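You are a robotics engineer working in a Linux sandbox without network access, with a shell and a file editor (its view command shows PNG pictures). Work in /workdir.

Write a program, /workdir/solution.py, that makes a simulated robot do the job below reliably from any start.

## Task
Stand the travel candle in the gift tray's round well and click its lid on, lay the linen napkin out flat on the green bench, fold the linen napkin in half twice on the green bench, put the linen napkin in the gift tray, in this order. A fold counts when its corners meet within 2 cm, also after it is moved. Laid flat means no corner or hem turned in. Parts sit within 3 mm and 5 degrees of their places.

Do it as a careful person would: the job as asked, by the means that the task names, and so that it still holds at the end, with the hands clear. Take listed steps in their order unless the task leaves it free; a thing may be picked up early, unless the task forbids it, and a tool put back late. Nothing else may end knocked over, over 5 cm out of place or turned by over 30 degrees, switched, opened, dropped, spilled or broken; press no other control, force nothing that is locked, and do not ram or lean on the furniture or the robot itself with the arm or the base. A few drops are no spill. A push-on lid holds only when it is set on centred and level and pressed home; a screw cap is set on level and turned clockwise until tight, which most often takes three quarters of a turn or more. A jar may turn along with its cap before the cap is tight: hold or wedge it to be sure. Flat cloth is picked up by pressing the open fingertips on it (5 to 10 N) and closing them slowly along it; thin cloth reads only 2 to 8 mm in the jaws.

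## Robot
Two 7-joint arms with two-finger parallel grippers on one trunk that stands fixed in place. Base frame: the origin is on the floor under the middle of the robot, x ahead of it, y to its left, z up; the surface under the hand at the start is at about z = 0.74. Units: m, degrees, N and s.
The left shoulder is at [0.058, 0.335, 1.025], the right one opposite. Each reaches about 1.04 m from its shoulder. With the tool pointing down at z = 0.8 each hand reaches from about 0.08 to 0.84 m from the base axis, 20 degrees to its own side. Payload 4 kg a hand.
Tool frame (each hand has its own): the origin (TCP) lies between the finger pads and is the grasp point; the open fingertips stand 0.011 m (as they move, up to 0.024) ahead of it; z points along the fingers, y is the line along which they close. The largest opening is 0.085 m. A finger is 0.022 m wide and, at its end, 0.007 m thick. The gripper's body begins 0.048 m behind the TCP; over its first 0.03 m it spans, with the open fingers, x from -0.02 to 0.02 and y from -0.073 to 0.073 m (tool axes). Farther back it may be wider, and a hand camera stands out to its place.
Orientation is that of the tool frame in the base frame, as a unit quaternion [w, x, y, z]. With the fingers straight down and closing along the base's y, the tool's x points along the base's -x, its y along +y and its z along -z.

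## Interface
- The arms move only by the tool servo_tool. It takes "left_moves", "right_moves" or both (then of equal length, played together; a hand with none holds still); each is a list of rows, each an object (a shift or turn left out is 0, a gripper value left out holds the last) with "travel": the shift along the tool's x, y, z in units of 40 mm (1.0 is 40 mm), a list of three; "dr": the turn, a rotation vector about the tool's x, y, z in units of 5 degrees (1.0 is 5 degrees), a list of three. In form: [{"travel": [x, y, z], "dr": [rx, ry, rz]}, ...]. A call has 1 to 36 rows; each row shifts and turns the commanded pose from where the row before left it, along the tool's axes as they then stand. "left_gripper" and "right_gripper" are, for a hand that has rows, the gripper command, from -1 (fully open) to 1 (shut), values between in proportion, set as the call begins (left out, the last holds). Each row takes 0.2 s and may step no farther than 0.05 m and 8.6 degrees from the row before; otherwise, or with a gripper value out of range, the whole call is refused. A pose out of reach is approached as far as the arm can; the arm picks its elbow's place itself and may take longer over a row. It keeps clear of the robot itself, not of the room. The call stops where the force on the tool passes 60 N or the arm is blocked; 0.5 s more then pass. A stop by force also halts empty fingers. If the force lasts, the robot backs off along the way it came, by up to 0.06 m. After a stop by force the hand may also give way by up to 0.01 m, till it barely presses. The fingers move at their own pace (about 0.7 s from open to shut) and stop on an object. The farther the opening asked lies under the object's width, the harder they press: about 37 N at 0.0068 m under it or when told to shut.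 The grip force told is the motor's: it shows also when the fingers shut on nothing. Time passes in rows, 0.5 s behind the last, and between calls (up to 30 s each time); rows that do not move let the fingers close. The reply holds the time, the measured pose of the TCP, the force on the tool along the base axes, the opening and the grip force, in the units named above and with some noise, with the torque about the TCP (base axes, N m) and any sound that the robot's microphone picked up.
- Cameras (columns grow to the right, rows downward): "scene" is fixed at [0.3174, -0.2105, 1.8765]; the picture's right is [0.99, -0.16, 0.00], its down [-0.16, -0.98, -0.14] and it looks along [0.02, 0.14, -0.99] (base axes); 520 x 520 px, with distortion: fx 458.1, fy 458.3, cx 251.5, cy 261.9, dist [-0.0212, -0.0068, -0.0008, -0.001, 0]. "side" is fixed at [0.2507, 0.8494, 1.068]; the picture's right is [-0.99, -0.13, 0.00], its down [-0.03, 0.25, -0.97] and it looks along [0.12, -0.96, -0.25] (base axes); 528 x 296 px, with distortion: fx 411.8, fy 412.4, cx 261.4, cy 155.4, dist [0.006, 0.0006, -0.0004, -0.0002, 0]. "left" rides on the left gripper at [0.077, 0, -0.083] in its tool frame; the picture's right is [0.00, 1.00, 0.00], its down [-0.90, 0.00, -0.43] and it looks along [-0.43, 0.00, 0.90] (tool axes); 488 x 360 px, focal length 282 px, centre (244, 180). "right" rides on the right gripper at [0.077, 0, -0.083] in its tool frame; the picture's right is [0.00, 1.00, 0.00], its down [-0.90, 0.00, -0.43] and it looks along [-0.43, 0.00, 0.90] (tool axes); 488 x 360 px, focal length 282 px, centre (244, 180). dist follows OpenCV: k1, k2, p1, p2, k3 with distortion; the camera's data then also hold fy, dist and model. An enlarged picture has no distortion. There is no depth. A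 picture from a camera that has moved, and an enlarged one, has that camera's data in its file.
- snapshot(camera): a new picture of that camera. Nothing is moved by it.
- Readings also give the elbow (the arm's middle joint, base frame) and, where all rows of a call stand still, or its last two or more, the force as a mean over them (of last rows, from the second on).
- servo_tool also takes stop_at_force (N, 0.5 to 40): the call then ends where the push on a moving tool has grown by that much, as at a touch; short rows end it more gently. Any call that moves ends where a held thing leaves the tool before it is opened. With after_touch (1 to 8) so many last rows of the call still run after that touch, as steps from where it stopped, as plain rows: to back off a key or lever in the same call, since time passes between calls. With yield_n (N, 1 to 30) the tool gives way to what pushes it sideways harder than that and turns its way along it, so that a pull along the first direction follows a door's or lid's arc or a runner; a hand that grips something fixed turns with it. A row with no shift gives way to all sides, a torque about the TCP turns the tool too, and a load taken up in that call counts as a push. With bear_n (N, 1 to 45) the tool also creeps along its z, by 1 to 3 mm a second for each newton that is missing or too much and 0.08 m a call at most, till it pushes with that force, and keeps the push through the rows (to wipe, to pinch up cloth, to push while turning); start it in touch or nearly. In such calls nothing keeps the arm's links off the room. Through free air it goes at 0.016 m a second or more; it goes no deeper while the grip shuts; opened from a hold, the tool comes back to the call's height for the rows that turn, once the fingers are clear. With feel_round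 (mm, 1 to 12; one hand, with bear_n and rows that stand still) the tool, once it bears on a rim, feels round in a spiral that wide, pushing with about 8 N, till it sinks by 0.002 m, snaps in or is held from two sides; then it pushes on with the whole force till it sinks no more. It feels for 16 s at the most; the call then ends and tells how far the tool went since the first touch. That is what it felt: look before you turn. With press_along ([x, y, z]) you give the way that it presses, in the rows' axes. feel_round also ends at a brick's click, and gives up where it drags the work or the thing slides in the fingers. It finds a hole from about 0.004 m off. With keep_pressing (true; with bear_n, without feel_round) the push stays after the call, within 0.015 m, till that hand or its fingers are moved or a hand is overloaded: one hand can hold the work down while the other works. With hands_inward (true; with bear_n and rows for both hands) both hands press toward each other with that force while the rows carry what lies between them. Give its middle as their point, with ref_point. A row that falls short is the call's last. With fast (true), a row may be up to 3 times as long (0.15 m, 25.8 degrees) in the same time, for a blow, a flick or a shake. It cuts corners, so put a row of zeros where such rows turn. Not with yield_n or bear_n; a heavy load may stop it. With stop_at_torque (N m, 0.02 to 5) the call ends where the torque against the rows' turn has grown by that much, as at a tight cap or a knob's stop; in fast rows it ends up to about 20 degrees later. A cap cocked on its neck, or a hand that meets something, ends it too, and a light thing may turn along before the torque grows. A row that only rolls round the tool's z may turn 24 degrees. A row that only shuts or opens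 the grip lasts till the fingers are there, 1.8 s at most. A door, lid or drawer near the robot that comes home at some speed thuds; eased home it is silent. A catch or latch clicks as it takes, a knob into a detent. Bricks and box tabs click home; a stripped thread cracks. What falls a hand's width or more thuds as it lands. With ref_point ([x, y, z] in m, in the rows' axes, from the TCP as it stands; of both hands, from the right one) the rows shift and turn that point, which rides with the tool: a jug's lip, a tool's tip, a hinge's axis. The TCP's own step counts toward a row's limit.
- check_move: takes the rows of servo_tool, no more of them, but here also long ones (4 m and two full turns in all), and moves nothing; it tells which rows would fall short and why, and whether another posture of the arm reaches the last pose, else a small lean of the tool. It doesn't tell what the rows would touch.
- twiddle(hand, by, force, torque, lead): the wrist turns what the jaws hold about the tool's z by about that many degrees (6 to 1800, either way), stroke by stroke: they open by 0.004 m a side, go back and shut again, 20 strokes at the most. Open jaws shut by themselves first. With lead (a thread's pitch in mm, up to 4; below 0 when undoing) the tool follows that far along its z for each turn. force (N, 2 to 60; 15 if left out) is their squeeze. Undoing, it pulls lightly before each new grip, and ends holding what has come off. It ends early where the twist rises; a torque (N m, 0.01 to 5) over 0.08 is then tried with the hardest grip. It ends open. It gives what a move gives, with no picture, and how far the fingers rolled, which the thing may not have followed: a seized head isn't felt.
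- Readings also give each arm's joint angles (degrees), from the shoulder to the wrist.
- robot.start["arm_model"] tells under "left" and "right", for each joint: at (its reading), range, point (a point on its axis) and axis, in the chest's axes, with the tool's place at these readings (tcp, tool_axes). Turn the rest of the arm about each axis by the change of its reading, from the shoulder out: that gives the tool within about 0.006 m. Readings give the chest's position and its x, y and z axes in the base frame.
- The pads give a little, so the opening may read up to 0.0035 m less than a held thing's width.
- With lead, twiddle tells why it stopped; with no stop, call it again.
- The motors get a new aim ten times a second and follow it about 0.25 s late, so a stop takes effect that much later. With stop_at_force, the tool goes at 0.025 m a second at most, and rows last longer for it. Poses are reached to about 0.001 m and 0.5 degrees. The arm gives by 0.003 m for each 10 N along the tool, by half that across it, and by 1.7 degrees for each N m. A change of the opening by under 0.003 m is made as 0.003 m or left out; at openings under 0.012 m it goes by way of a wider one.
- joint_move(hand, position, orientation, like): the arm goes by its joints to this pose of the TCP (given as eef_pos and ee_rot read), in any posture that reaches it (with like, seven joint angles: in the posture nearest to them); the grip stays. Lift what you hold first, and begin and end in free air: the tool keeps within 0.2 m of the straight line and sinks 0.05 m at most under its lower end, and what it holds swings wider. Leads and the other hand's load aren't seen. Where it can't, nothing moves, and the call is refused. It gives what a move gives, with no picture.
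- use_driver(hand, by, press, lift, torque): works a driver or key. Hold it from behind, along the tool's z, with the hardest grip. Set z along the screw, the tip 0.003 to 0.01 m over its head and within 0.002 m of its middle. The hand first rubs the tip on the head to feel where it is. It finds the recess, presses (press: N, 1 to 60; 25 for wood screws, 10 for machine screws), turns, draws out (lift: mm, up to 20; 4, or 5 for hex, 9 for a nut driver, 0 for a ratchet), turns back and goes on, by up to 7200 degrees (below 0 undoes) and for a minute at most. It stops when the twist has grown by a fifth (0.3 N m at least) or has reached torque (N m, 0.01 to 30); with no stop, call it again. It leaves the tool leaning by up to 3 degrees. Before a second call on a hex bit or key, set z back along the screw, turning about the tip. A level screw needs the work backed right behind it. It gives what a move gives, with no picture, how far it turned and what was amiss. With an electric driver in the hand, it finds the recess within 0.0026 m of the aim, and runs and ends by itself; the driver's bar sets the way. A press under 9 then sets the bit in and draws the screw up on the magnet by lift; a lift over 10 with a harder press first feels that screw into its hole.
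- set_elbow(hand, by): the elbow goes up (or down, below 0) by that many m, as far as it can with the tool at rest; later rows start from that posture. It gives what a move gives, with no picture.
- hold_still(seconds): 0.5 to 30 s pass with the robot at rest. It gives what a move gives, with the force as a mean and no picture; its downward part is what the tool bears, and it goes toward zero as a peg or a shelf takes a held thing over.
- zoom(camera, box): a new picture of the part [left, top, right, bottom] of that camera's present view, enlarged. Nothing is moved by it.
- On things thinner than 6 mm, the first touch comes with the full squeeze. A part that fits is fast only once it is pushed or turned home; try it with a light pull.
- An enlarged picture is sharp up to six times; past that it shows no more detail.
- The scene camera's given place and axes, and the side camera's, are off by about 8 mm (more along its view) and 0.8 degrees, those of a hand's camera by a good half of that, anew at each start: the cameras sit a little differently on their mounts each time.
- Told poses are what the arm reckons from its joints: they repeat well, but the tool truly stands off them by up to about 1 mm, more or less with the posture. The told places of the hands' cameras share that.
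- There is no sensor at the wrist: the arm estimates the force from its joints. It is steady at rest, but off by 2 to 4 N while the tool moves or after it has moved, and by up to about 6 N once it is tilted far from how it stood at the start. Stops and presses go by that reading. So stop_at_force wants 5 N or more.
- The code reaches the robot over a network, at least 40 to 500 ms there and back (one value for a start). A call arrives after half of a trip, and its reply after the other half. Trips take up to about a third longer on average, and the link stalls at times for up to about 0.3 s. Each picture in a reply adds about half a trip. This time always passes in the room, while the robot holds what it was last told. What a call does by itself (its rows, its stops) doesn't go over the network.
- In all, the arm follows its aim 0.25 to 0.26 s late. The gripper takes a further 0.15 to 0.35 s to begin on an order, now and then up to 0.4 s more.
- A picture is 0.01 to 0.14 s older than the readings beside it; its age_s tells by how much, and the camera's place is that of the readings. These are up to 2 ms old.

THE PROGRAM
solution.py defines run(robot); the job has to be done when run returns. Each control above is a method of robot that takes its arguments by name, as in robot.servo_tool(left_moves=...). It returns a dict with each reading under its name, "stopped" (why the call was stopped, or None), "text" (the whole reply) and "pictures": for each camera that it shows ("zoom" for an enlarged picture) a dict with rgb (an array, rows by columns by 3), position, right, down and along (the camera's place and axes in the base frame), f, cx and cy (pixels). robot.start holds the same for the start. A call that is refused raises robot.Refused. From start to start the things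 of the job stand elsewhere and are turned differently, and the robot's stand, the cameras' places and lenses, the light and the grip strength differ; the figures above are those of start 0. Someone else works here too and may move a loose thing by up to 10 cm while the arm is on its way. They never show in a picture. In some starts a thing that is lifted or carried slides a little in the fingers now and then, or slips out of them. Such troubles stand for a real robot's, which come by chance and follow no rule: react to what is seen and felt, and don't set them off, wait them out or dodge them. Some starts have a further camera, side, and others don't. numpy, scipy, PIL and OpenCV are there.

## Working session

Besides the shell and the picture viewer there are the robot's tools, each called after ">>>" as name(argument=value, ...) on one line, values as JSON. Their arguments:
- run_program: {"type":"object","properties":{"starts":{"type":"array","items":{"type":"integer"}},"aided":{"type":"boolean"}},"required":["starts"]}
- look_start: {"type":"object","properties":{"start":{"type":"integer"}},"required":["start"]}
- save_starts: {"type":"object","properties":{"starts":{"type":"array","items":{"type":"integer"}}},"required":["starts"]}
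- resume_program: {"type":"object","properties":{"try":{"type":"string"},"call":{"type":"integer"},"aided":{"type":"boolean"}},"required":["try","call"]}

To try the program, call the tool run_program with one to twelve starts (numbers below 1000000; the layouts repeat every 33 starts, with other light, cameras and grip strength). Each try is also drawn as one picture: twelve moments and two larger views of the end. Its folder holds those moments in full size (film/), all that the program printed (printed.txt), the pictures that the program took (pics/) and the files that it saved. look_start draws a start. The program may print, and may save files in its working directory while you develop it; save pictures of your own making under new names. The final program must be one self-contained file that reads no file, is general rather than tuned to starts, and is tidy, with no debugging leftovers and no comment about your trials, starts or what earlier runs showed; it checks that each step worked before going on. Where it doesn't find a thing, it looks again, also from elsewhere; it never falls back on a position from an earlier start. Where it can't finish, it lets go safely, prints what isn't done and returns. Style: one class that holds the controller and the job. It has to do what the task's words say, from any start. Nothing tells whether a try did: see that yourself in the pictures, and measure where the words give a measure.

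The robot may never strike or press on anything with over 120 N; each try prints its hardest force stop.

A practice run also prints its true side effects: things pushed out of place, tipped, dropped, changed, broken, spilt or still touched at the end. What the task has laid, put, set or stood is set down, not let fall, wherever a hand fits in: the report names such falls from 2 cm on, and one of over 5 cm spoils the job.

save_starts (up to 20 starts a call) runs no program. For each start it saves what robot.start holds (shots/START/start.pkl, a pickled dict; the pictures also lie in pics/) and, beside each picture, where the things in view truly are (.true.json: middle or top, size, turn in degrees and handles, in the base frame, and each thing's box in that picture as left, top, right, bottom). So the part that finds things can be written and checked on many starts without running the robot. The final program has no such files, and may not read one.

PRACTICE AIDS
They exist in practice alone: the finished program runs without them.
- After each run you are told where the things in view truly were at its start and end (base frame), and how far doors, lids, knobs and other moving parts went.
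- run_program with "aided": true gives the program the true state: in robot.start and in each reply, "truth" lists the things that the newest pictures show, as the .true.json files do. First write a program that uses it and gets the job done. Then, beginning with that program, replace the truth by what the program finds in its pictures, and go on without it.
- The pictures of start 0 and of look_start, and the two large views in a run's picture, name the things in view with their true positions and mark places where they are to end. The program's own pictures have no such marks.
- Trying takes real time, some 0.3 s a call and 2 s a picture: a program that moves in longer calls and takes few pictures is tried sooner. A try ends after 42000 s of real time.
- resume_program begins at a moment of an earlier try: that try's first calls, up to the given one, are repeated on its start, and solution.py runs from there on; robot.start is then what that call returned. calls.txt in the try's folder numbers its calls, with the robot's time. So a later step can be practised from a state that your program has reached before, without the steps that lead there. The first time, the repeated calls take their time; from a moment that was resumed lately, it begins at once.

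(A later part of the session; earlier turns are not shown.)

```bash
cd /workdir; cat src/e_job.py src/x_cloth3.py src/dev.py; cat build.sh
```

```text
    # ------------------------------------------------------------------------------ napkin

    def touching(self, hand, xy, yaw, height=0.0, opening=0.0):
        """The pose that puts the fingertips at this height over a point of the bench."""
        p = reaching(hand, xy, BENCH + height + 0.024, yaw)
        tool = axes(p)
        tips = tool[:, 2] * tip_ahead(opening)
        return pose(xy - tips[:2], BENCH + height - tips[2] + np.abs(tool[2, :2]) @ [0.011, opening / 2], yaw, p[4:])

    def tips(self, hand):
        """The point of the bench under the fingertips."""
        p = self.at(hand)
        return (p[:3] + axes(p)[:, 2] * tip_ahead(self.width(hand)))[:2]

    def overhead(self, hand, xy):
        p = reaching(hand, xy - [0.03, 0], BENCH + 0.33, SIDE[hand] * 180)
        return p if length(p[4:]) > 10 else pose(p, p[2], p[3], (10, 0))

    def park(self, hand):
        self.go({hand: pose((0.4, SIDE[hand] * 0.38), 1.0, SIDE[hand] * 200)})

    def see_napkin(self, middle):
        """The napkin's outline, seen from two sides."""
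        for _ in range(5):
            both = {h: reaching(h, middle + [0, SIDE[h] * 0.15], 1.06, SIDE[h] * 265) for h in HANDS}
            if length(middle - SHOULDER['right'][:2]) < 0.78 and middle[1] < 0.22 and self.try_go(both, WIDEST):
                views = [self.look(hand) for hand in HANDS]
            else:
                views = []
                self.park('right')
                for aside in (0.1, -0.1):
                    self.go({'left': self.overhead('left', middle + [0, aside])}, WIDEST)
                    views.append(self.look('left'))
            note('SEE')
            found = find_napkin(views, middle) or self.survey(lambda view: find_napkin([view], view['at'], 0.6, CELL))
            if found is None:
                break
            aimed, middle = middle, frame(found[0]).mean(0)
            if length(middle - aimed) < (0.15 if found[1] else 0.03):
                return found[0]
        raise RuntimeError('the napkin is not found')

    def grip(self, hand, outline, point, closing, opening, turn=0.0, other=None):
        """Place and yaw for a pinch near a point of the outline, with room for a later turn and the other hand."""
        out = point - SHOULDER[hand][:2]
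        if length(out) > 0.735:
            closing = toward(heading(out) + 90)

        def cost(yaw):
            crowded = other is not None and length(point + 0.1 * toward(yaw + 180) - other) < 0.17
            return abs(SIDE[hand] * (yaw + turn / 2) - 190) + 200 * crowded + 999 * (not 30 < SIDE[hand] * yaw < 295)

        return pinch_spot(outline, point, closing, opening), min(heading(closing) + 90 + 180 * np.arange(-3, 3), key=cost)

    def pinch(self, grips, opening):
        """Pinches up the cloth at each hand's (place, yaw), and tells whether every hand has it."""
        if not self.try_go({h: self.touching(h, xy, yaw, 0.006, opening) for h, (xy, yaw) in grips.items()}, opening):
            note('BLOCKED')
            return False
        self.hold(grips, 5, bear_n=8)
        self.hold(grips, 2, bear_n=8, width=0)
        return all(self.width(h) > 0.0005 for h in grips)

    def release(self, hands, opening, press=False):
        if press:
            self.hold(hands, 4, bear_n=6)
            self.hold(hands, 2, bear_n=6, width=opening)
        else:
            self.hold(hands, width=opening)
        self.move({hand: lifted(hand, self.at(hand)) for hand in hands})

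    def spread(self, way, end, turn):
        """Lifts what the two hands hold, stretches it between them and lays it down along the base's x."""
        yaws = {h: SIDE[h] * np.clip(SIDE[h] * (self.at(h)[3] + turn), 50, 290) for h in HANDS}

        def through(half, *steps):
            return {h: [self.touching(h, np.array([x, self.lane + SIDE[h] * half]), yaws[h], z) for x, z in steps]
                    for h in HANDS}

        half, start = max(length(self.tips('left') - self.tips('right')) / 2 - 0.01, 0.09), end - 0.39 * way
        aloft = (min(start, self.near + 0.2), 0.33)
        self.move({h: [self.touching(h, self.tips(h), self.at(h)[3], 0.14), *p] for h, p in through(half, aloft).items()})
        self.move(through(0.215, aloft), 0.003, stop_at_force=5)
        half = length(self.tips('left') - self.tips('right')) / 2 - 0.003
        note('half', half)
        self.robot.snapshot(camera='scene')
        if way < 0:
            self.move(through(half, (start, 0.34)), 0.035)
        self.move(through(half, *np.linspace((start, 0.33), (end - 0.03 * way, 0.025), 6), (end, 0.004)), 0.03)


def run(robot):
    job = GiftPacker(robot)
    job.calibrate()
    note('mount', job.mount, 'front', job.front)
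    job.locate_tray()
    job.stand_candle()
    job.close_candle()
    robot.parts = False
    seed = int(robot.start['left_eef_pos'][0] * 1e4 + robot.start['right_eef_pos'][1] * 1e4)
    press, diag, narrow = seed % 2 == 0, seed // 2 % 2 == 0, 0.032
    note('VARIANT press', press, 'diag', diag)
    x0 = job.near = max(job.front + 0.035, 0.36)
    yc = job.lane = max(job.well[1] + 0.111 + 0.22, 0.0)
    centre = np.array([x0 + 0.16, yc])

    def truth():
        robot.snapshot(camera='scene')

    def strain(ends):
        return sum(max(length(v['at'] - SHOULDER[h][:2]) - 0.6, 0) ** 2 + 0.02 * max(-SIDE[h] * v['at'][1], 0) for h, v in zip(HANDS, ends))

    def pinch_pair(outline, ends, opening, turn, square=False):
        across = toward(heading(ends[0]['at'] - ends[1]['at']) + 90)
        grips = {h: job.grip(h, outline, v['at'], across if square else v['inward'], opening, turn, w['at']) for h, v, w in zip(HANDS, ends, ends[::-1])}
        return job.pinch(grips, opening), grips

    middle, misses = np.array([job.front + 0.3, yc + 0.3]), 0
    for attempt in range(9):
        outline = job.see_napkin(middle)
        box = frame(outline)
        middle = box.mean(0)
        sides = np.linalg.norm(box - np.roll(box, 1, 0), axis=1)
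        if hollow(outline) < 0.016 and sides.min() > 0.305:
            break
        if attempt == 8 or job.now['time_s'] > 480:
            return
        score, a, b = ranked_pairs(outline)[0]
        note('STATE', score, sides[:2], hollow(outline))
        ends = min((a, b), (b, a), key=strain)
        final = score > 2.6
        opening = (narrow if final else 0.04) + 0.012 * min(misses, 2)
        far = [length(v['at'] - SHOULDER[h][:2]) for h, v in zip(HANDS, ends)]
        if max(far) > 0.84 or misses > 1 and max(far) > 0.72:
            v = ends[1]
            hand = min(HANDS, key=lambda h: length(v['at'] - SHOULDER[h][:2]))
            job.park('left' if hand == 'right' else 'right')
            spot, yaw = job.grip(hand, outline, v['at'], v['inward'], 0.05)
            note('FETCH', far)
            if job.pinch({hand: (spot, yaw)}, 0.05):
                way = unit(np.array([x0 + 0.08, yc - 0.12]) - spot)
                by = way * min(max(far[1] - 0.7, far[0] - 0.72, 0.05) + 0.06, length(np.array([x0 + 0.08, yc - 0.12]) - spot))
                job.move({hand: [job.touching(hand, spot + t * by, yaw, z) for t, z in ((0.2, 0.025), (0.8, 0.025), (1, 0.008))]}, 0.025)
                middle = middle + 0.6 * by
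            job.release([hand], 0.05)
            misses = 0
            continue
        turn = wrap(90 - heading(ends[0]['at'] - ends[1]['at']))
        if not pinch_pair(outline, ends, opening, turn, final and not diag)[0]:
            note('EMPTY pair')
            misses += 1
            job.release(HANDS, opening); continue
        way = -1 if final and ends[0] is a else 1
        note('way', way, 'turn', turn)
        job.spread(way, x0 + 0.16 + 0.135 * way, turn)
        truth()
        job.release(HANDS, opening + 0.004, press and final)
        middle, misses = centre, 0
    note('FLAT', sides)
    opening = narrow
    near, far = box[[0, 1]], box[[3, 2]]
    ahead, left = unit((far - near).sum(0)), unit(near[0] - near[1])
    got, spots = pinch_pair(outline, [{'at': near[i], 'inward': unit(ahead - SIDE[h] * left)} for i, h in enumerate(HANDS)], opening, 0, not diag)
    if not got:
        note('EMPTY fold1'); return
    truth()
    inset = (spots['left'][0] - near[0]) @ ahead
    ends = {h: spots[h][0] + (length(far[0] - near[0]) - 2 * inset - 0.35 * opening) * ahead for h in HANDS}
    job.move({h: [job.touching(h, spots[h][0] + t * (ends[h] - spots[h][0]), spots[h][1] + SIDE[h] * (75 * t if diag else 0), z)
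                  for t, z in ((0.1, 0.035), (0.45, 0.12), (0.55, 0.12), (0.9, 0.035), (1, 0.006))] for h in HANDS}, 0.03)
    truth(); job.look('left')
    job.release(HANDS, 0.04)
    outline = job.see_napkin(centre + [0.05, 0])
    box = frame(outline)
    note('FOLD1', np.linalg.norm(box - np.roll(box, 1, 0), axis=1), hollow(outline))
    L, R = box[[0, 3]].mean(0), box[[1, 2]].mean(0)
    if box[0, 1] - box[1, 1] < 0.2: return
    left = unit(L - R)
    job.park('right')
    spot, yaw = job.grip('left', outline, L, left, 0.04)
    end = R + 0.045 * left
    if not job.pinch({'left': (spot, yaw)}, 0.04):
        note('EMPTY fold2'); return
    truth()
    job.move({'left': [job.touching('left', spot + t * (end - spot), yaw, z)
                       for t, z in ((0.1, 0.035), (0.45, 0.12), (0.55, 0.12), (0.9, 0.04), (1, 0.012))]}, 0.03)
    truth(); job.look('left')
    job.release(['left'], 0.04)
    outline = job.see_napkin(centre + [0.05, -0.05])
    box = frame(outline)
    note('FOLD2', np.linalg.norm(box - np.roll(box, 1, 0), axis=1), hollow(outline))
    job.park('left')
    spot, yaw = job.grip('right', outline, box[[1, 2]].mean(0), left, 0.044)
    if not job.pinch({'right': (spot, yaw)}, 0.044):
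        note('EMPTY tray'); return
    end = job.compartment + [0, -0.045]
    job.move({'right': [job.touching('right', spot + [0, 0.03], yaw, 0.1), job.touching('right', spot, yaw, 0.18), job.touching('right', end + [0, 0.13], -180, 0.18)]}, 0.035)
    truth(); job.look('right')
    job.move({'right': [job.touching('right', end + [0, 0.13], -180, 0.14), job.touching('right', end, -180, 0.014)]}, 0.03)
    job.release(['right'], 0.046)
    job.go({'right': job.overhead('right', job.compartment)}, WIDEST); job.look('right')
    note('DONE')


# ---------------------------------------------------------------- development wrapper
import pickle as _pickle, time as _time, traceback as _tb, builtins as _bi


class _Logged:
    def __init__(self, robot):
        self._r, self.start, self.Refused, self.n = robot, robot.start, robot.Refused, 0
        self.log = open('log.txt', 'w', buffering=1)
        self.dump = open('calls.pkl', 'wb')
        self.truth = robot.start.get('truth')
        self._save('start', {}, robot.start)

    def _save(self, name, kw, r):
        r = dict(r)
        r['pictures'] = {c: dict(p, rgb=cv2.imencode('.png', p['rgb'])[1]) for c, p in r.get('pictures', {}).items()}
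        _pickle.dump((name, kw, r), self.dump); self.dump.flush()

    def __getattr__(self, name):
        def call(**kw):
            t = _time.time()
            r = getattr(self._r, name)(**kw)
            self.n += 1
            self._save(name, kw, r)
            if r.get('truth') and r.get('pictures'): self.truth = r['truth']
            args = {k: (len(v) if k.endswith('moves') else np.round(v, 3).tolist() if not isinstance(v, (str, bool)) else v) for k, v in kw.items()}
            s = f'#{self.n} {name} {args} real {_time.time() - t:.0f}'
            if 'time_s' in r:
                s += f" t={r['time_s']}"
                for h in ('left', 'right'):
                    if h + '_moves' in kw or kw.get('hand') == h:
                        s += f" | {h[0]} {r[h + '_eef_pos']} F{r[h + '_wrist_force']} w{r[h + '_width']} g{r[h + '_grasp_force']}"
                extra = [l for l in r['text'].split('\n') if not l.startswith(('time_s', 'left_', 'right_', 'chest', 'left joints', 'right joints'))]
                if extra: s += ' || ' + ' / '.join(extra)
            elif name == 'check_move':
                s += ' ' + r['text']
            elif r.get('truth'):
                for o in r['truth']:
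                    if o['name'] == 'linen napkin': s += f" nap {o['own_corners']} open {o['lies_open']} top {o['top_z']}"
                    elif o['name'].startswith('travel') and getattr(self, 'parts', True): s += f" {o['name'][-3:]} {o['centre']} tilt {o['tilt']}"
            self.log.write(s + '\n')
            return r
        return call

    def thing(self, name):
        for o in self.truth or []:
            if o['name'] == name: return o


_LOG = []


def note(*a):
    s = ' '.join(str(np.round(x, 4).tolist()) if isinstance(x, (np.ndarray, np.floating, float)) else str(x) for x in a)
    if _LOG: _LOG[0].write('    ' + s + '\n')
    else: _bi.print('    ' + s)


_run = run


def run(robot):
    r = _Logged(robot)
    _LOG[:] = [r.log]
    try:
        _run(r)
    except Exception:
        note(_tb.format_exc())
        print(_tb.format_exc()[-400:])
#!/bin/bash
# build.sh [extra...] : development build
cd /workdir; cat src/a_head.py src/b_see.py $(ls src/c_cloth.py 2>/dev/null) src/d_job.py $(ls src/e_job.py 2>/dev/null) ${1:-src/x_run.py} src/dev.py > solution.py; python -c "import ast;ast.parse(open('solution.py').read())"
```

```bash
cd /workdir; cat src/b_see.py; cat lg.sh cl.sh st.py pl.py pn.py cv.py mv.py
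```

```text
# ------------------------------------------------------------------------ pictures and masks

def blur(image, sigma):
    return cv2.GaussianBlur(np.asarray(image, np.float32), (0, 0), sigma)


def disc(radius):
    return cv2.getStructuringElement(cv2.MORPH_ELLIPSE, (2 * int(radius) + 1,) * 2)


def shrink(mask, radius):
    return cv2.erode(mask.astype(np.uint8), disc(radius)) > 0


def grow(mask, radius):
    return cv2.dilate(mask.astype(np.uint8), disc(radius)) > 0


def depth(mask):
    """How many cells deep each cell lies in the mask."""
    return cv2.distanceTransform(mask.astype(np.uint8), cv2.DIST_L2, 5)


def blobs(mask):
    """The mask's connected parts, the largest first."""
    _, labels, stats, _ = cv2.connectedComponentsWithStats(mask.astype(np.uint8))
    return [labels == k + 1 for k in np.argsort(-stats[1:, cv2.CC_STAT_AREA])[:12]]


def make_view(picture, hand, mat=None):
    """A hand camera's picture with its geometry, and its colours relative to the bench's green mat."""
    told = np.array([picture['right'], picture['down'], picture['along']], float)
    view = {'hand': hand, 'told': (np.array(picture['position'], float), told), 'f': picture['f'],
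            'centre': np.array([picture['cx'], picture['cy']]) - 0.5}
    soft = np.log(blur(picture['rgb'], 0.8) + 4)
    v, u = (np.indices(soft.shape[:2]) - view['centre'][::-1, None, None]) / view['f']
    view['clear'] = (v < 0.10) | (np.abs(u) < 0.25)
    if mat is None:
        green = (soft[..., 0] < soft[..., 1] - 0.1) & (soft[..., 2] < soft[..., 1] + 0.1) & (soft[..., 1] > 3.5)
        mat = np.median(soft[green & view['clear']], 0)
    log = soft - mat
    view.update(mat=mat, log=log, warm=log[..., 0] - log[..., 1], blue=log[..., 2] - log[..., 1])
    return remount(view, np.zeros(6))


def remount(view, error):
    """The view with its camera shifted and turned by error, in the camera's own axes."""
    at, told = view['told']
    return dict(view, at=at + error[:3] @ told, axes=Rotation.from_rotvec(error[3:]).as_matrix() @ told)


def project(view, points):
    """Pixel coordinates of base-frame points."""
    d = (np.asarray(points, float) - view['at']) @ view['axes'].T
    return d[..., :2] / np.maximum(d[..., 2:], 1e-6) * view['f'] + view['centre']


def rays(view, pixels):
    """Base-frame directions through pixels."""
    d = (np.asarray(pixels, float) - view['centre']) / view['f']
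    return np.concatenate([d, np.ones_like(d[..., :1])], -1) @ view['axes']


def on_plane(view, pixels, z):
    d = rays(view, pixels)
    return view['at'] + d * ((z - view['at'][2]) / d[..., 2:])


def sample(view, image, points):
    """The image's values at base-frame points, zero outside it."""
    uv = np.clip(project(view, points), -9, 9999).astype(np.float32)
    count = uv[..., 0].size
    rows = np.resize(uv.reshape(-1, 2), (-(-count // 512) * 512, 2)).reshape(-1, 512, 2)
    values = cv2.remap(np.asarray(image, np.float32), rows, None, cv2.INTER_LINEAR)
    return values.reshape(-1, *image.shape[2:])[:count].reshape(uv.shape[:-1] + image.shape[2:])


# ------------------------------------------------------------------------ camera calibration

def mat_texture(view, points):
    """The mat's mottling seen from above, and where the view shows it."""
    bare = view['clear'] & (np.abs(view['warm']) < 0.22) & (np.abs(view['blue']) < 0.2) & (view['log'][..., 1] > -0.6)
    bare &= rays(view, np.indices(bare.shape)[::-1].transpose(1, 2, 0))[..., 2] < -0.55
    seen = shrink(grow(sample(view, bare, points) > 0.5, 3), 8)
    grey = sample(view, view['log'].mean(2), points) * seen
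    band = blur(grey, 1.0) / (blur(seen, 1.0) + 1e-3) - blur(grey, 5) / (blur(seen, 5) + 1e-3)
    return (np.clip(band, -0.06, 0.06) * seen).astype(np.float32), seen


def mat_matches(views, points, reach, half=20):
    """Pixel pairs that show the same patch of the mat in two views."""
    maps = [mat_texture(v, points) for v in views]
    cell, wide, found = points[1, 0, 0] - points[0, 0, 0], half + reach, []
    for a, b in itertools.combinations(range(len(views)), 2):
        both = cv2.blur((maps[a][1] & maps[b][1]).astype(np.float32), (2 * half + 1,) * 2)
        here, there = [], []
        for i, j in itertools.product(*(range(wide, n - wide, half) for n in both.shape)):
            if both[i, j] < 0.85:
                continue
            area = maps[b][0][i - wide:i + wide + 1, j - wide:j + wide + 1]
            patch = maps[a][0][i - half:i + half + 1, j - half:j + half + 1]
            score = cv2.matchTemplate(area, patch, cv2.TM_CCOEFF_NORMED)
            p, q = np.unravel_index(score.argmax(), score.shape)
            if score[p, q] > 0.5 and 0 < min(p, q) and max(p, q) < 2 * reach:
                low, high = score[[p - 1, p], [q, q - 1]], score[[p + 1, p], [q, q + 1]]
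                shift = np.array([p, q]) - reach + (low - high) / (2 * (low + high) - 4 * score[p, q] - 1e-9)
                here.append(points[i, j])
                there.append(points[i, j] + np.append(shift * cell, 0))
        if here:
            found.append((a, b, project(views[a], here), project(views[b], there)))
    return found


def mount_errors(views):
    """How each hand's camera sits off its told place, from overlapping views of the mat."""
    spots = np.array([v['at'][:2] for v in views])
    points = grid(spots.min(0) - 0.25, spots.max(0) + 0.25, 0.0015, BENCH)
    spread, errors = np.tile([0.004] * 3 + [0.008] * 3, 2), np.zeros(12)

    def mounted(e):
        return [remount(v, (e * spread).reshape(2, 6)[HANDS.index(v['hand'])]) for v in views]

    def misfit(e, matches):
        m = mounted(e)
        gaps = [on_plane(m[a], p, BENCH) - on_plane(m[b], q, BENCH) for a, b, p, q in matches]
        return np.concatenate([g[:, :2].ravel() / 0.0006 for g in gaps] + [e])

    for reach in (14, 4):
        matches = mat_matches(mounted(errors), points, reach)
        for scale in (8, 1):
            errors = least_squares(misfit, errors, args=(matches,), loss='cauchy', f_scale=scale).x
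    return dict(zip(HANDS, (errors * spread).reshape(2, 6)))


# ------------------------------------------------------------ finding tray, candle and lid

def bench_map(views, points):
    """Which of the points are bare mat in some view, and which lie on the bench but are covered in all."""
    bare, seen = np.zeros((2,) + points.shape[:2], bool)
    for view in views:
        green = (view['warm'] < 0.2) & (np.abs(view['blue']) < 0.22) & (view['log'][..., 1] > -1.1)
        shown, green = np.moveaxis(sample(view, np.dstack([view['clear'], green]), points), -1, 0)
        seen |= shown > 0.99
        bare |= (shown > 0.99) & (green > 0.5)
    bare = shrink(grow(bare, 2), 2)
    bench = np.zeros(bare.shape, np.uint8)
    wide = [m for m in blobs(shrink(bare, 4)) if m.sum() > 2000]
    if wide:
        cv2.fillConvexPoly(bench, cv2.convexHull(cv2.findNonZero(np.any(wide, 0).astype(np.uint8))), 1)
    bench = grow(bench, 4)
    return bare & bench, seen & ~bare & bench


def outline_score(view, kind, centres, gap):
    """How well the edge of a round thing shows, were the middle of its top at each of the centres."""
    shape = ROUND[kind]
    out = np.array([np.append(toward(a), 0) for a in np.arange(0, 360, 7.5)])
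    far = (out * (centres.reshape(-1, 3).mean(0) + shape['radius'] * out - view['at'])).sum(1) > 0
    edge = shape['radius'] * out - np.outer(far, [0, 0, shape['far_drop']])
    image = np.dstack([view['blue'] if kind == 'candle' else view['log'], np.ones(view['blue'].shape)])
    inner, outer = (sample(view, image, centres[..., None, :] + edge + s * gap * out) for s in (-1, 1))
    step = (inner - outer)[..., :-1]
    step = {'candle': step[..., 0], 'well': -step.mean(-1), 'lid': np.linalg.norm(step, axis=-1)}[kind]
    return (np.tanh(step / shape['contrast']) * (inner[..., -1] * outer[..., -1] > 0.99)).mean(-1)


def fit_round(view, kind, guess, reach, ways=((1, 0, 0), (0, 1, 0))):
    """The middle of a round thing's top, sought along two ways from the guess, and how well it shows."""
    centre = np.array(guess, float)
    for span, cell, gap in ((reach, 0.001, 0.0016), (0.0016, 0.0002, 0.0008)):
        centres = centre + grid_around((0, 0), span, cell, 0)[..., :2] @ np.asarray(ways, float)
        score = outline_score(view, kind, centres, gap)
        centre = centres[np.unravel_index(score.argmax(), score.shape)]
    return centre, float(outline_score(view, kind, centre, 0.0016))


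def has_colour(view, kind):
    """The pixels that have the pink of the wax or the gold, or glare, of the lid."""
    if kind == 'candle':
        return (view['warm'] > 0.42) & (view['blue'] > 0.16)
    light = view['log'][..., 1]
    return (view['warm'] > 0.22) & (view['blue'] < np.interp(light, [0.5, 0.8], [-0.2, -0.1])) | (light > 0.8)


def spot_round(view, kind, guess, reach):
    """The middle of the top of the candle, lid or well near the guess, or None."""
    top, score = fit_round(view, kind, guess, reach)
    top[:2] -= ROUND[kind]['bias'] * unit((top - view['at'])[:2])
    if kind == 'well':
        return top if score > 0.3 else None
    patch = grid_around((0, 0), 0.03, 0.001, 0)
    radius, colour = np.linalg.norm(patch, axis=-1), sample(view, has_colour(view, kind), top + patch)
    alone = kind == 'lid' or colour[radius > 0.027].mean() < 0.12
    return top if score > 0.3 and colour[radius < 0.017].mean() > 0.85 and alone else None


def find_round(view, kind):
    """The middle of the top of the candle or the lid where it stands on the bench, or None."""
    points = grid_around(view['at'], 0.5, CELL, BENCH + ROUND[kind]['height'])
    deep = depth(bench_map([view], points)[1] & (sample(view, has_colour(view, kind), points) > 0.5)) * CELL
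    peaks = (deep > 0.014) & (deep < 0.034) & (deep >= cv2.dilate(deep, disc(15)))
    tops = [spot_round(view, kind, points[blob].mean(0), 0.008) for blob in blobs(grow(peaks, 2))]
    return max((t for t in tops if t is not None), key=lambda t: outline_score(view, kind, t, 0.0016), default=None)


def find_tray(view):
    """The middle of the wood that shows on the bench and, if that is the whole tray, its long axis."""
    points = grid_around(view['at'], 0.6, CELL, TRAY_TOP)
    covered = bench_map([view], points)[1]
    wood = sample(view, (view['warm'] > 0.25) & (view['blue'] < -0.06), points) > 0.5
    for blob in blobs(shrink(covered, 5)):
        if (blob & wood).sum() > max(0.6 * blob.sum(), 0.004 / CELL ** 2):
            box = cv2.minAreaRect((points[grow(blob, 5)][:, :2] * 1000).astype(np.float32))
            corners = cv2.boxPoints(box).astype(float) / 1000
            short, long = sorted(np.diff(corners[:3], axis=0), key=length)
            whole = np.abs([length(long), length(short)] - TRAY_SIZE).max() < 0.025
            return corners.mean(0), unit(long) if whole else None
    return None, None


#!/bin/bash
# lg.sh run from to : compact log
sed -e 's/ nap \[\[.*top [0-9.]*//' -e 's/servo_tool //' -e "s/'//g" -e 's/_moves//g' -e 's/the force on the tool changed by as much as was asked.*/FORCE/' /workdir/runs/$1/log.txt | awk -v a=${2:-0} -v b=${3:-9999} '/^#/{n=substr($1,2)+0} n>=a && n<=b' | cut -c1-${4:-210}
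#!/bin/bash
# cl.sh run [width]: compact log of the cloth part
sed -n '/VARIANT/,$p' /workdir/runs/$1/log.txt | sed -e 's/servo_tool //' -e "s/'//g" -e 's/_moves//g' -e 's/_gripper/G/g' -e 's/the force on the tool changed by as much as was asked.*/FORCE/' -e 's/snapshot {camera: \(.\)[a-z]*} real/snap \1/' -e 's/orientation: [^]]*], like: [^]]*]//' -e '/^#[0-9]* snap [lr]/s/ nap.*//' -e 's/left/L/g; s/right/R/g; s/, /,/g' | grep -v '^  File\|^    [~^]\|^    _run\|^    job\|^    self\|^    raise' | cut -c1-${2:-230}
from cv import *
# st.py cols width runs... : all napkin looks of the runs
def groups(run,C):
    out=[]
    for word in ('SEE','TAIL'):
        for n in mark(run,word):
            ks=[k for k in range(n,max(n-6,0),-1) if C[k][0]=='snapshot' and C[k][1]['camera'] in HANDS][:2 if word=='SEE' else 1]
            out.append(ks[::-1])
    return sorted(out)
if __name__=='__main__':
    items=[]
    for a in sys.argv[3:]:
        run,_,sl=a.partition(':'); C=load(run); G=groups(run,C)
        if sl: G=eval('G['+sl.replace('-',':',1).replace('m','-')+']')
        items+=[draw(run,C,g) for g in G]
    sheet(items,int(sys.argv[1]),int(sys.argv[2]))
from cv import *
for run in sys.argv[1:]:
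    C=load(run); v0=min(mark(run,'VARIANT')); out=[]
    for k,(n,kw,r) in enumerate(C):
        for h in HANDS:
            if k>v0 and n=='servo_tool' and kw.get(h+'_gripper')==1:
                ws=[]
                for n2,kw2,r2 in C[k+1:]:
                    if h+'_gripper' in kw2: break
                    if h+'_moves' in kw2: ws.append(f"{r2[h+'_width']*1e3:.1f}"+('!' if 'left the tool' in str(r2['stopped']) and h+' hand' in r2['text'] else '')+('F' if 'force' in str(r2['stopped']) else ''))
                out.append(f"#{k}{h[0]} o{C[k-1][2][h+'_width']*1e3:.0f} {r[h+'_width']*1e3:.1f}/{r[h+'_grasp_force']:.0f}>"+','.join(ws))
    print(run[4:],' | '.join(out))
from cv import *
# pn.py runs : every pinch, drawn on the look before it
from st import groups
items=[]; only=sys.argv[1]=='bad'
for run in sys.argv[2:]:
    C=load(run); G=groups(run,C); v0=min(mark(run,'VARIANT'))
    for k,(n,kw,r) in enumerate(C):
        if k>v0 and n=='servo_tool' and any(kw.get(h+'_gripper')==1 for h in HANDS):
            for h in HANDS:
                if kw.get(h+'_gripper')!=1: continue
                b=C[k-1][2]; w=r[h+'_width']; q=b[h+'_ee_rot']; R=Rotation.from_quat(q[1:]+q[:1]).as_matrix(); op=b[h+'_width']
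                tip=np.array(b[h+'_eef_pos'])+R[:,2]*tip_ahead(op); lean=np.degrees(np.arccos(-R[2,2]))
                bad=w<0.0013
                s=f"{run.split('start')[1]}#{k}{h[0]} op{op*1e3:.0f} w{w*1e3:.1f} g{r[h+'_grasp_force']:.0f} z{(tip[2]-.74)*1e3:.1f} F{b[h+'_wrist_force'][2]:.0f}>{r[h+'_wrist_force'][2]:.0f} ln{lean:.0f} dz{R[2,1]*op*1e3:.1f} t{r['time_s']-b['time_s']:.1f}"
                if not only: print(s)
                if bad or not only:
                    g=[g for g in G if g[0]<k][-1]; im,px=topview(views_of(run,C,g),tip,0.09,0.0005)
                    for sg in (-1,1):
                        c=tip+sg*R[:,1]*(op/2+0.0035)
                        cv2.polylines(im,[np.array([px(c+a*0.011*R[:,0]+d*0.0035*R[:,1]) for a,d in ((1,1),(1,-1),(-1,-1),(-1,1))])],True,(255,0,0) if bad else (0,255,0),1)
                    items.append((s[:44],im))
                    if only: print(s)
if items: sheet(items,6,300)
from lib import *
from mv import sheet,pic,mark
import ast
def mounts(run):
    t=open(f'/workdir/runs/{run}/log.txt').read()
    a=t.index('mount '); b=t.index('front',a)
    return eval(t[a+6:b],{'array':np.array})
def views_of(run,C,ks):
    M=mounts(run); mats={}
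    for n,kw,r in C:
        if n=='snapshot' and kw['camera'] in HANDS and kw['camera'] not in mats: mats[kw['camera']]=make_view(r['pictures'][kw['camera']],kw['camera'])['mat']
    out=[]
    for k in ks:
        h=C[k][1]['camera']; p=pic(C,k); v=remount(make_view(p,h,mats[h]),M[h]); v['rgb']=p['rgb']; out.append(v)
    return out
def topview(views,mid,span=0.22,cell=0.001,z=0.742):
    pts=grid_around(mid,span,cell,z); acc=0;w=0
    for v in views:
        d=pts-v['at']; wt=sample(v,v['clear'],pts)*(-d[...,2]/np.linalg.norm(d,axis=-1))**120+1e-30*sample(v,np.ones(v['clear'].shape),pts)
        acc=acc+sample(v,v['rgb'],pts)*wt[...,None]; w=w+wt
    im=(acc/(w[...,None]+1e-40))[::-1,::-1]; im=np.clip(im*200/np.percentile(im,99),0,255).astype(np.uint8).copy()
    return im,lambda p:(int(round((mid[1]+span-p[1])/cell)),int(round((mid[0]+span-p[0])/cell)))
def draw(run,C,ks,span=0.22,cell=0.001,marks=True):
    views=views_of(run,C,ks); T=None
    for k in ks:
        T=thing(C[k][2],'linen napkin') or T
    mid=np.array(T['centre'][:2]) if T else np.mean([on_plane(v,v['centre'],0.74)[:2] for v in views],0)
    f=find_napkin(views,mid)
    if f: mid=(f[0].min(0)+f[0].max(0))/2
    im,px=topview(views,mid,span,cell); tag=''
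    if f and marks:
        o,whole=f
        for p in o[::4]: cv2.circle(im,px(p),0,(0,255,255) if whole else (255,0,255),-1)
        for v in vertices(o): cv2.putText(im,f"{v['angle']:.0f}/{v['square']:.1f}"[:].replace('/0.','/.'),px(v['at']-0.015*v['inward']+[0,.02]),0,.35,(255,255,255),1)
        sc,*pr=(ranked_pairs(o) or [(0,)])[0]
        if pr: cv2.line(im,px(pr[0]['at']),px(pr[1]['at']),(255,255,0),1)
        b=frame(o); tag=f' s{sc:.1f} {length(b[1]-b[0]):.3f}x{length(b[2]-b[1]):.3f} h{hollow(o)*1000:.0f}'
    if T:
        for i,c in enumerate(T['own_corners']): cv2.circle(im,px(c),3,(0,0,255),1); cv2.putText(im,str(i),(px(c)[0]+4,px(c)[1]+4),0,.4,(0,0,255),1)
    return (f'{run.split("start")[1]}#{ks[0]}'+tag,im)
if __name__=='__main__':
    items=[]
    for a in sys.argv[3:]:
        run,ks=a.split(':'); C=load(run)
        for g in ks.split('/'): items.append(draw(run,C,list(map(int,g.split(',')))))
    sheet(items,int(sys.argv[1]),int(sys.argv[2]))
from rl import *
import sys
def sheet(items,cols=4,w=488,out='/workdir/v/m.png'):
    ims=[]
    for tag,im in items:
        im=np.ascontiguousarray(im); im=cv2.resize(im,(w,round(im.shape[0]*w/im.shape[1])),interpolation=cv2.INTER_AREA if w<im.shape[1] else cv2.INTER_CUBIC)
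        cv2.putText(im,tag,(4,14),cv2.FONT_HERSHEY_SIMPLEX,.45,(255,255,0),1,cv2.LINE_AA); ims.append(im)
    rows=[ims[i:i+cols] for i in range(0,len(ims),cols)]
    W=np.zeros((sum(max(i.shape[0] for i in r) for r in rows),w*cols,3),np.uint8); y=0
    for r in rows:
        for k,im in enumerate(r): W[y:y+im.shape[0],k*w:(k+1)*w]=im
        y+=max(i.shape[0] for i in r)
    cv2.imwrite(out,W[...,::-1])
def mark(run,word):
    out=[];n=0
    for l in open(f'/workdir/runs/{run}/log.txt'):
        if l.startswith('#'): n=int(l.split()[0][1:])
        elif l.strip().startswith(word): out.append(n)
    return out
def pic(C,k): return list(C[k][2]['pictures'].values())[0]
if __name__=='__main__':   # mv.py cols width run:k,k ...
    items=[]
    for a in sys.argv[3:]:
        run,ks=a.split(':'); C=load(run)
        if '-' in ks: a,b=map(int,ks.split('-')); ks=[k for k in range(a,min(b+1,len(C))) if C[k][2].get('pictures')]
        else: ks=map(int,ks.split(','))
        items+=[(f'{run} {k}',pic(C,k)['rgb']) for k in ks]
    sheet(items,int(sys.argv[1]),int(sys.argv[2]))
```

```bash
cd /workdir; ./lg.sh 009_start12 20 120 200 | cut -c1-220
```

```text
#20 joint_move {hand: left, position: [0.3, 0.25, 1.1], orientation: [0.0, -0.131, 0.991, 0.0], like: [-0.647, 35.0, -30.0, 85.0, 20.0, 65.0, 145.647]} real 13 t=66.5 | l [0.3001, 0.2499, 1.0997] F[0.
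#21 joint_move {hand: right, position: [0.3, -0.2, 1.1], orientation: [0.0, 0.131, 0.991, 0.0], like: [9.155, 35.0, -30.0, 85.0, 20.0, 65.0, 135.845]} real 6 t=69.2 | r [0.2999, -0.1996, 1.0999] F[0.2
#22 snapshot {camera: left} real 1 dle [0.268, 0.21, 0.76] tilt 0 lid [0.429, 0.365, 0.746] tilt 0
#23 snapshot {camera: right} real 1 dle [0.268, 0.21, 0.76] tilt 0 lid [0.429, 0.365, 0.746] tilt 0
#24 joint_move {hand: right, position: [0.399, -0.368, 1.1], orientation: [0.0, 0.707, 0.707, 0.0], like: [-25.506, 35.0, -30.0, 85.0, 20.0, 65.0, 95.506]} real 8 t=73.6 | r [0.3991, -0.3681, 1.0995] 
#25 snapshot {camera: right} real 2 dle [0.268, 0.21, 0.76] tilt 0 lid [0.429, 0.365, 0.746] tilt 0
#26 joint_move {hand: right, position: [0.3, -0.2, 1.1], orientation: [0.0, 0.131, 0.991, 0.0], like: [9.155, 35.0, -30.0, 85.0, 20.0, 65.0, 135.845]} real 9 t=77.8 | r [0.3003, -0.2003, 1.1004] F[-0.
#27 snapshot {camera: left} real 1 dle [0.268, 0.21, 0.76] tilt 0 lid [0.429, 0.365, 0.746] tilt 0
#28 joint_move {hand: left, position: [0.3, 0.5, 1.05], orientation: [0.0, -0.342, 0.94, 0.0], like: [-54.287, 35.0, -30.0, 85.0, 20.0, 65.0, 174.287]} real 8 t=81.5 | l [0.2997, 0.5, 1.0496] F[1.6, 1
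#29 joint_move {hand: right, position: [0.315, 0.194, 0.89], orientation: [0.0, 0.174, 0.985, 0.0], like: [44.08, 35.0, -30.0, 85.0, 20.0, 65.0, 95.92]} real 7 t=85.0 | r [0.3149, 0.1937, 0.8894] F[-1
#30 {right: 1, right_gripper: -0.788} real 3 t=86.4 | r [0.3151, 0.1936, 0.8509] F[0.4, -1.3, -0.1] w0.0763 g0.1
#31 snapshot {camera: right} real 1 dle [0.26, 0.297, 0.76] tilt 0 lid [0.429, 0.365, 0.746] tilt 0
#32 {right: 1} real 2 t=87.6 | r [0.3151, 0.1939, 0.89] F[-0.8, 0.1, -0.9] w0.076 g0.1
#33 joint_move {hand: right, position: [0.3, -0.2, 1.1], orientation: [0.0, 0.131, 0.991, 0.0], like: [9.155, 35.0, -30.0, 85.0, 20.0, 65.0, 135.845]} real 6 t=91.1 | r [0.2996, -0.2, 1.0996] F[0.7, -
#34 {left: 6, right: 6, left_gripper: -1.0, right_gripper: -1.0} real 4 t=93.1 | l [0.3008, 0.2497, 1.0987] F[2.5, 1.9, 1.1] w0.0853 g0.1 | r [0.2998, -0.1999, 1.1001] F[-1.0, -0.5, -0.6] w0.0853 g0.0
#35 snapshot {camera: left} real 1 dle [0.26, 0.297, 0.76] tilt 0 lid [0.429, 0.365, 0.746] tilt 0
#36 snapshot {camera: right} real 1 dle [0.26, 0.297, 0.76] tilt 0 lid [0.429, 0.365, 0.746] tilt 0
#37 joint_move {hand: right, position: [0.399, -0.369, 1.1], orientation: [0.0, 0.707, 0.707, 0.0], like: [-25.631, 35.0, -30.0, 85.0, 20.0, 65.0, 95.631]} real 8 t=97.5 | r [0.3988, -0.3689, 1.0997] 
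#38 snapshot {camera: right} real 1 dle [0.26, 0.297, 0.76] tilt 0 lid [0.429, 0.365, 0.746] tilt 0
#39 joint_move {hand: right, position: [0.3, -0.2, 1.1], orientation: [0.0, 0.131, 0.991, 0.0], like: [9.155, 35.0, -30.0, 85.0, 20.0, 65.0, 135.845]} real 8 t=101.5 | r [0.3, -0.1996, 1.0999] F[1.3, 
#40 snapshot {camera: left} real 2 dle [0.26, 0.297, 0.76] tilt 0 lid [0.429, 0.365, 0.746] tilt 0
#41 {left: 6, left_gripper: -0.788} real 3 t=103.7 | l [0.3078, 0.3118, 0.8499] F[2.3, 2.5, 0.4] w0.0763 g0.0
#42 snapshot {camera: left} real 1 dle [0.26, 0.297, 0.76] tilt 0 lid [0.429, 0.365, 0.746] tilt 0
#43 {left: 2} real 4 t=105.8 | l [0.2721, 0.3009, 0.824] F[1.0, 2.0, 0.6] w0.0763 g0.0 || left hand out of reach, approached as far as the arm can: row 2 (row 2: joint 4 at its end (1 is at the should
#44 {left: 9, stop_at_force: 12} real 7 t=109.4 | l [0.2698, 0.2984, 0.8115] F[1.2, 1.5, 0.9] w0.0763 g0.2 || left hand out of reach, approached as far as the arm can: row 4 (row 4: joint 4 at its end
#45 snapshot {camera: left} real 2 dle [0.26, 0.297, 0.76] tilt 0 lid [0.429, 0.365, 0.746] tilt 0
#46 {left: 2} real 3 t=110.7 | l [0.2699, 0.2987, 0.8896] F[2.1, 1.6, -0.7] w0.0763 g0.1
#47 {left: 5, right: 5, left_gripper: -1.0, right_gripper: -1.0} real 4 t=112.4 | l [0.3006, 0.2489, 1.0997] F[0.8, 1.0, -0.3] w0.0853 g0.0 | r [0.3003, -0.2, 1.1] F[0.9, 0.6, 0.6] w0.0853 g0.1
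#48 snapshot {camera: left} real 1 dle [0.26, 0.297, 0.76] tilt 0 lid [0.429, 0.365, 0.746] tilt 0
#49 {left: 6, left_gripper: -0.788} real 4 t=114.6 | l [0.3069, 0.312, 0.8499] F[0.5, 0.1, 0.8] w0.0763 g0.0
#50 snapshot {camera: left} real 1 dle [0.26, 0.297, 0.76] tilt 0 lid [0.429, 0.365, 0.746] tilt 0
#51 {left: 2} real 3 t=116.0 | l [0.2663, 0.2983, 0.8202] F[1.5, 2.4, 1.2] w0.0763 g0.1 || left hand out of reach, approached as far as the arm can: row 2 (row 2: joint 4 at its end (1 is at the shoul
#52 {left: 8, stop_at_force: 12} real 3 t=117.0 | l [0.2669, 0.2976, 0.8164] F[0.9, 2.8, -0.3] w0.0763 g0.1 || left hand out of reach, approached as far as the arm can: row 2 (row 2: joint 4 at its en
#53 snapshot {camera: left} real 1 dle [0.26, 0.297, 0.76] tilt 0 lid [0.429, 0.365, 0.746] tilt 0
#54 {left: 2} real 2 t=118.4 | l [0.2672, 0.2977, 0.8893] F[0.7, 1.6, 0.1] w0.0763 g0.1
#55 {left: 5, right: 5, left_gripper: -1.0, right_gripper: -1.0} real 3 t=120.1 | l [0.3015, 0.2498, 1.1001] F[1.7, 0.3, -0.5] w0.0853 g0.1 | r [0.2991, -0.2001, 1.1001] F[0.3, -0.2, 1.3] w0.0853 g0.0
#56 snapshot {camera: left} real 1 dle [0.26, 0.297, 0.76] tilt 0 lid [0.429, 0.365, 0.746] tilt 0
#57 {left: 6, left_gripper: -0.788} real 5 t=122.4 | l [0.3061, 0.3124, 0.8499] F[1.7, 2.3, -0.6] w0.0763 g0.0
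#58 snapshot {camera: left} real 2 dle [0.26, 0.297, 0.76] tilt 0 lid [0.429, 0.365, 0.746] tilt 0
#59 {left: 2} real 3 t=123.8 | l [0.2665, 0.2989, 0.819] F[2.3, 1.1, 1.0] w0.0763 g0.0 || left hand out of reach, approached as far as the arm can: row 2 (row 2: joint 4 at its end (1 is at the should
#60 {left: 8, stop_at_force: 12} real 2 t=124.9 | l [0.2672, 0.2982, 0.8149] F[2.3, 0.8, 0.4] w0.0763 g0.1 || left hand out of reach, approached as far as the arm can: row 2 (row 2: joint 4 at its end
#61 snapshot {camera: left} real 1 dle [0.26, 0.297, 0.76] tilt 0 lid [0.429, 0.365, 0.746] tilt 0
#62 {left: 2} real 3 t=126.2 | l [0.267, 0.2984, 0.8899] F[0.1, 0.9, -0.8] w0.0763 g0.0
#63 {left: 5, right: 5, left_gripper: -1.0, right_gripper: -1.0} real 4 t=127.9 | l [0.3002, 0.2495, 1.1001] F[0.3, 1.9, -1.0] w0.0853 g0.1 | r [0.2994, -0.2, 1.1] F[-0.1, -0.6, -0.3] w0.0853 g0.0
#64 snapshot {camera: left} real 1 dle [0.26, 0.297, 0.76] tilt 0 lid [0.429, 0.365, 0.746] tilt 0
#65 {left: 6, left_gripper: -0.788} real 5 t=130.1 | l [0.3075, 0.3126, 0.8503] F[3.4, 0.4, 1.0] w0.0763 g0.0
#66 snapshot {camera: left} real 2 dle [0.26, 0.297, 0.76] tilt 0 lid [0.429, 0.365, 0.746] tilt 0
#67 {left: 2} real 3 t=131.4 | l [0.2675, 0.299, 0.8202] F[1.5, 2.2, 1.7] w0.0763 g0.1 || left hand out of reach, approached as far as the arm can: row 2 (row 2: joint 4 at its end (1 is at the should
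#68 {left: 8, stop_at_force: 12} real 3 t=132.5 | l [0.2682, 0.2976, 0.8163] F[0.6, 1.6, 0.3] w0.0763 g0.1 || left hand out of reach, approached as far as the arm can: row 2 (row 2: joint 4 at its end
#69 snapshot {camera: left} real 1 dle [0.26, 0.297, 0.76] tilt 0 lid [0.429, 0.365, 0.746] tilt 0
#70 {left: 2} real 3 t=133.8 | l [0.2682, 0.2982, 0.8897] F[-2.0, 1.8, -1.1] w0.0763 g0.0
#71 {left: 5, right: 5, left_gripper: -1.0, right_gripper: -1.0} real 4 t=135.5 | l [0.3012, 0.2494, 1.0997] F[0.5, 0.9, -1.0] w0.0853 g0.1 | r [0.3008, -0.2006, 1.1003] F[-0.5, -0.4, 2.0] w0.0853 g0.
#72 snapshot {camera: left} real 1 dle [0.26, 0.297, 0.76] tilt 0 lid [0.429, 0.365, 0.746] tilt 0
#73 {left: 6, left_gripper: -0.788} real 5 t=137.7 | l [0.3065, 0.3121, 0.8503] F[0.9, 1.9, -1.5] w0.0763 g0.1
#74 snapshot {camera: left} real 2 dle [0.26, 0.297, 0.76] tilt 0 lid [0.429, 0.365, 0.746] tilt 0
#75 {left: 2} real 3 t=139.0 | l [0.267, 0.2999, 0.82] F[0.9, 0.6, 0.8] w0.0763 g0.1 || left hand out of reach, approached as far as the arm can: row 2 (row 2: joint 4 at its end (1 is at the shoulder
#76 {left: 8, stop_at_force: 12} real 3 t=140.1 | l [0.2678, 0.2985, 0.816] F[0.4, 0.8, -0.5] w0.0763 g0.1 || left hand out of reach, approached as far as the arm can: row 2 (row 2: joint 4 at its end
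#77 snapshot {camera: left} real 1 dle [0.26, 0.297, 0.76] tilt 0 lid [0.429, 0.365, 0.746] tilt 0
#78 {left: 2} real 3 t=141.4 | l [0.2675, 0.2994, 0.8902] F[1.9, 1.0, -1.0] w0.0763 g0.1
#79 {left: 5, right: 5, left_gripper: -1.0, right_gripper: -1.0} real 4 t=143.0 | l [0.3005, 0.2494, 1.0995] F[1.8, 1.1, -0.8] w0.0853 g0.1 | r [0.2997, -0.2001, 1.1] F[0.0, -1.2, -0.8] w0.0853 g0.0
#80 snapshot {camera: left} real 1 dle [0.26, 0.297, 0.76] tilt 0 lid [0.429, 0.365, 0.746] tilt 0
#81 {left: 6, left_gripper: -0.788} real 6 t=145.4 | l [0.3071, 0.3127, 0.8503] F[0.0, 2.1, 1.3] w0.0763 g0.1
#82 snapshot {camera: left} real 2 dle [0.26, 0.297, 0.76] tilt 0 lid [0.429, 0.365, 0.746] tilt 0
#83 {left: 2} real 3 t=146.8 | l [0.267, 0.2986, 0.8194] F[2.5, 2.1, 0.4] w0.0763 g0.1 || left hand out of reach, approached as far as the arm can: row 2 (row 2: joint 4 at its end (1 is at the should
#84 {left: 8, stop_at_force: 12} real 3 t=147.8 | l [0.2674, 0.2978, 0.8159] F[2.5, 0.9, 0.6] w0.0763 g0.1 || left hand out of reach, approached as far as the arm can: row 2 (row 2: joint 4 at its end
#85 snapshot {camera: left} real 1 dle [0.26, 0.297, 0.76] tilt 0 lid [0.429, 0.365, 0.746] tilt 0
#86 {left: 2} real 3 t=149.1 | l [0.2682, 0.2979, 0.89] F[1.4, 1.5, 0.6] w0.0763 g0.0
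#87 {left: 5, right: 5, left_gripper: -1.0, right_gripper: -1.0} real 4 t=150.8 | l [0.3011, 0.249, 1.0993] F[0.8, 3.6, 0.4] w0.0853 g0.0 | r [0.2999, -0.1999, 1.1] F[-0.1, -0.1, -1.4] w0.0853 g0.0
#88 snapshot {camera: left} real 1 dle [0.26, 0.297, 0.76] tilt 0 lid [0.429, 0.365, 0.746] tilt 0
#89 {left: 6, left_gripper: -0.788} real 5 t=153.1 | l [0.3069, 0.3131, 0.8504] F[0.6, 1.6, -0.4] w0.0763 g0.0
#90 snapshot {camera: left} real 2 dle [0.26, 0.297, 0.76] tilt 0 lid [0.429, 0.365, 0.746] tilt 0
#91 {left: 2} real 3 t=154.4 | l [0.2666, 0.2994, 0.8192] F[1.6, 0.4, 0.9] w0.0763 g0.1 || left hand out of reach, approached as far as the arm can: row 2 (row 2: joint 4 at its end (1 is at the shoul
#92 {left: 8, stop_at_force: 12} real 3 t=155.5 | l [0.2673, 0.2975, 0.8159] F[2.3, 0.2, 1.1] w0.0763 g0.0 || left hand out of reach, approached as far as the arm can: row 2 (row 2: joint 4 at its end
#93 snapshot {camera: left} real 1 dle [0.26, 0.297, 0.76] tilt 0 lid [0.429, 0.365, 0.746] tilt 0
#94 {left: 2} real 3 t=157.0 | l [0.2674, 0.2981, 0.89] F[2.1, 1.6, 1.2] w0.0763 g0.1
    Traceback (most recent call last):
  File "solution.py", line 1008, in run
    _run(r)
    ~~~~^^^
  File "solution.py", line 836, in run
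    job.stand_candle()
    ~~~~~~~~~~~~~~~~^^
  File "solution.py", line 720, in stand_candle
    self.bring(candle)
    ~~~~~~~~~~^^^^^^^^^^
  File "solution.py", line 717, in bring
    raise RuntimeError(fthe {kind} does not get to its place)
RuntimeError: the candle does not get to its place
```

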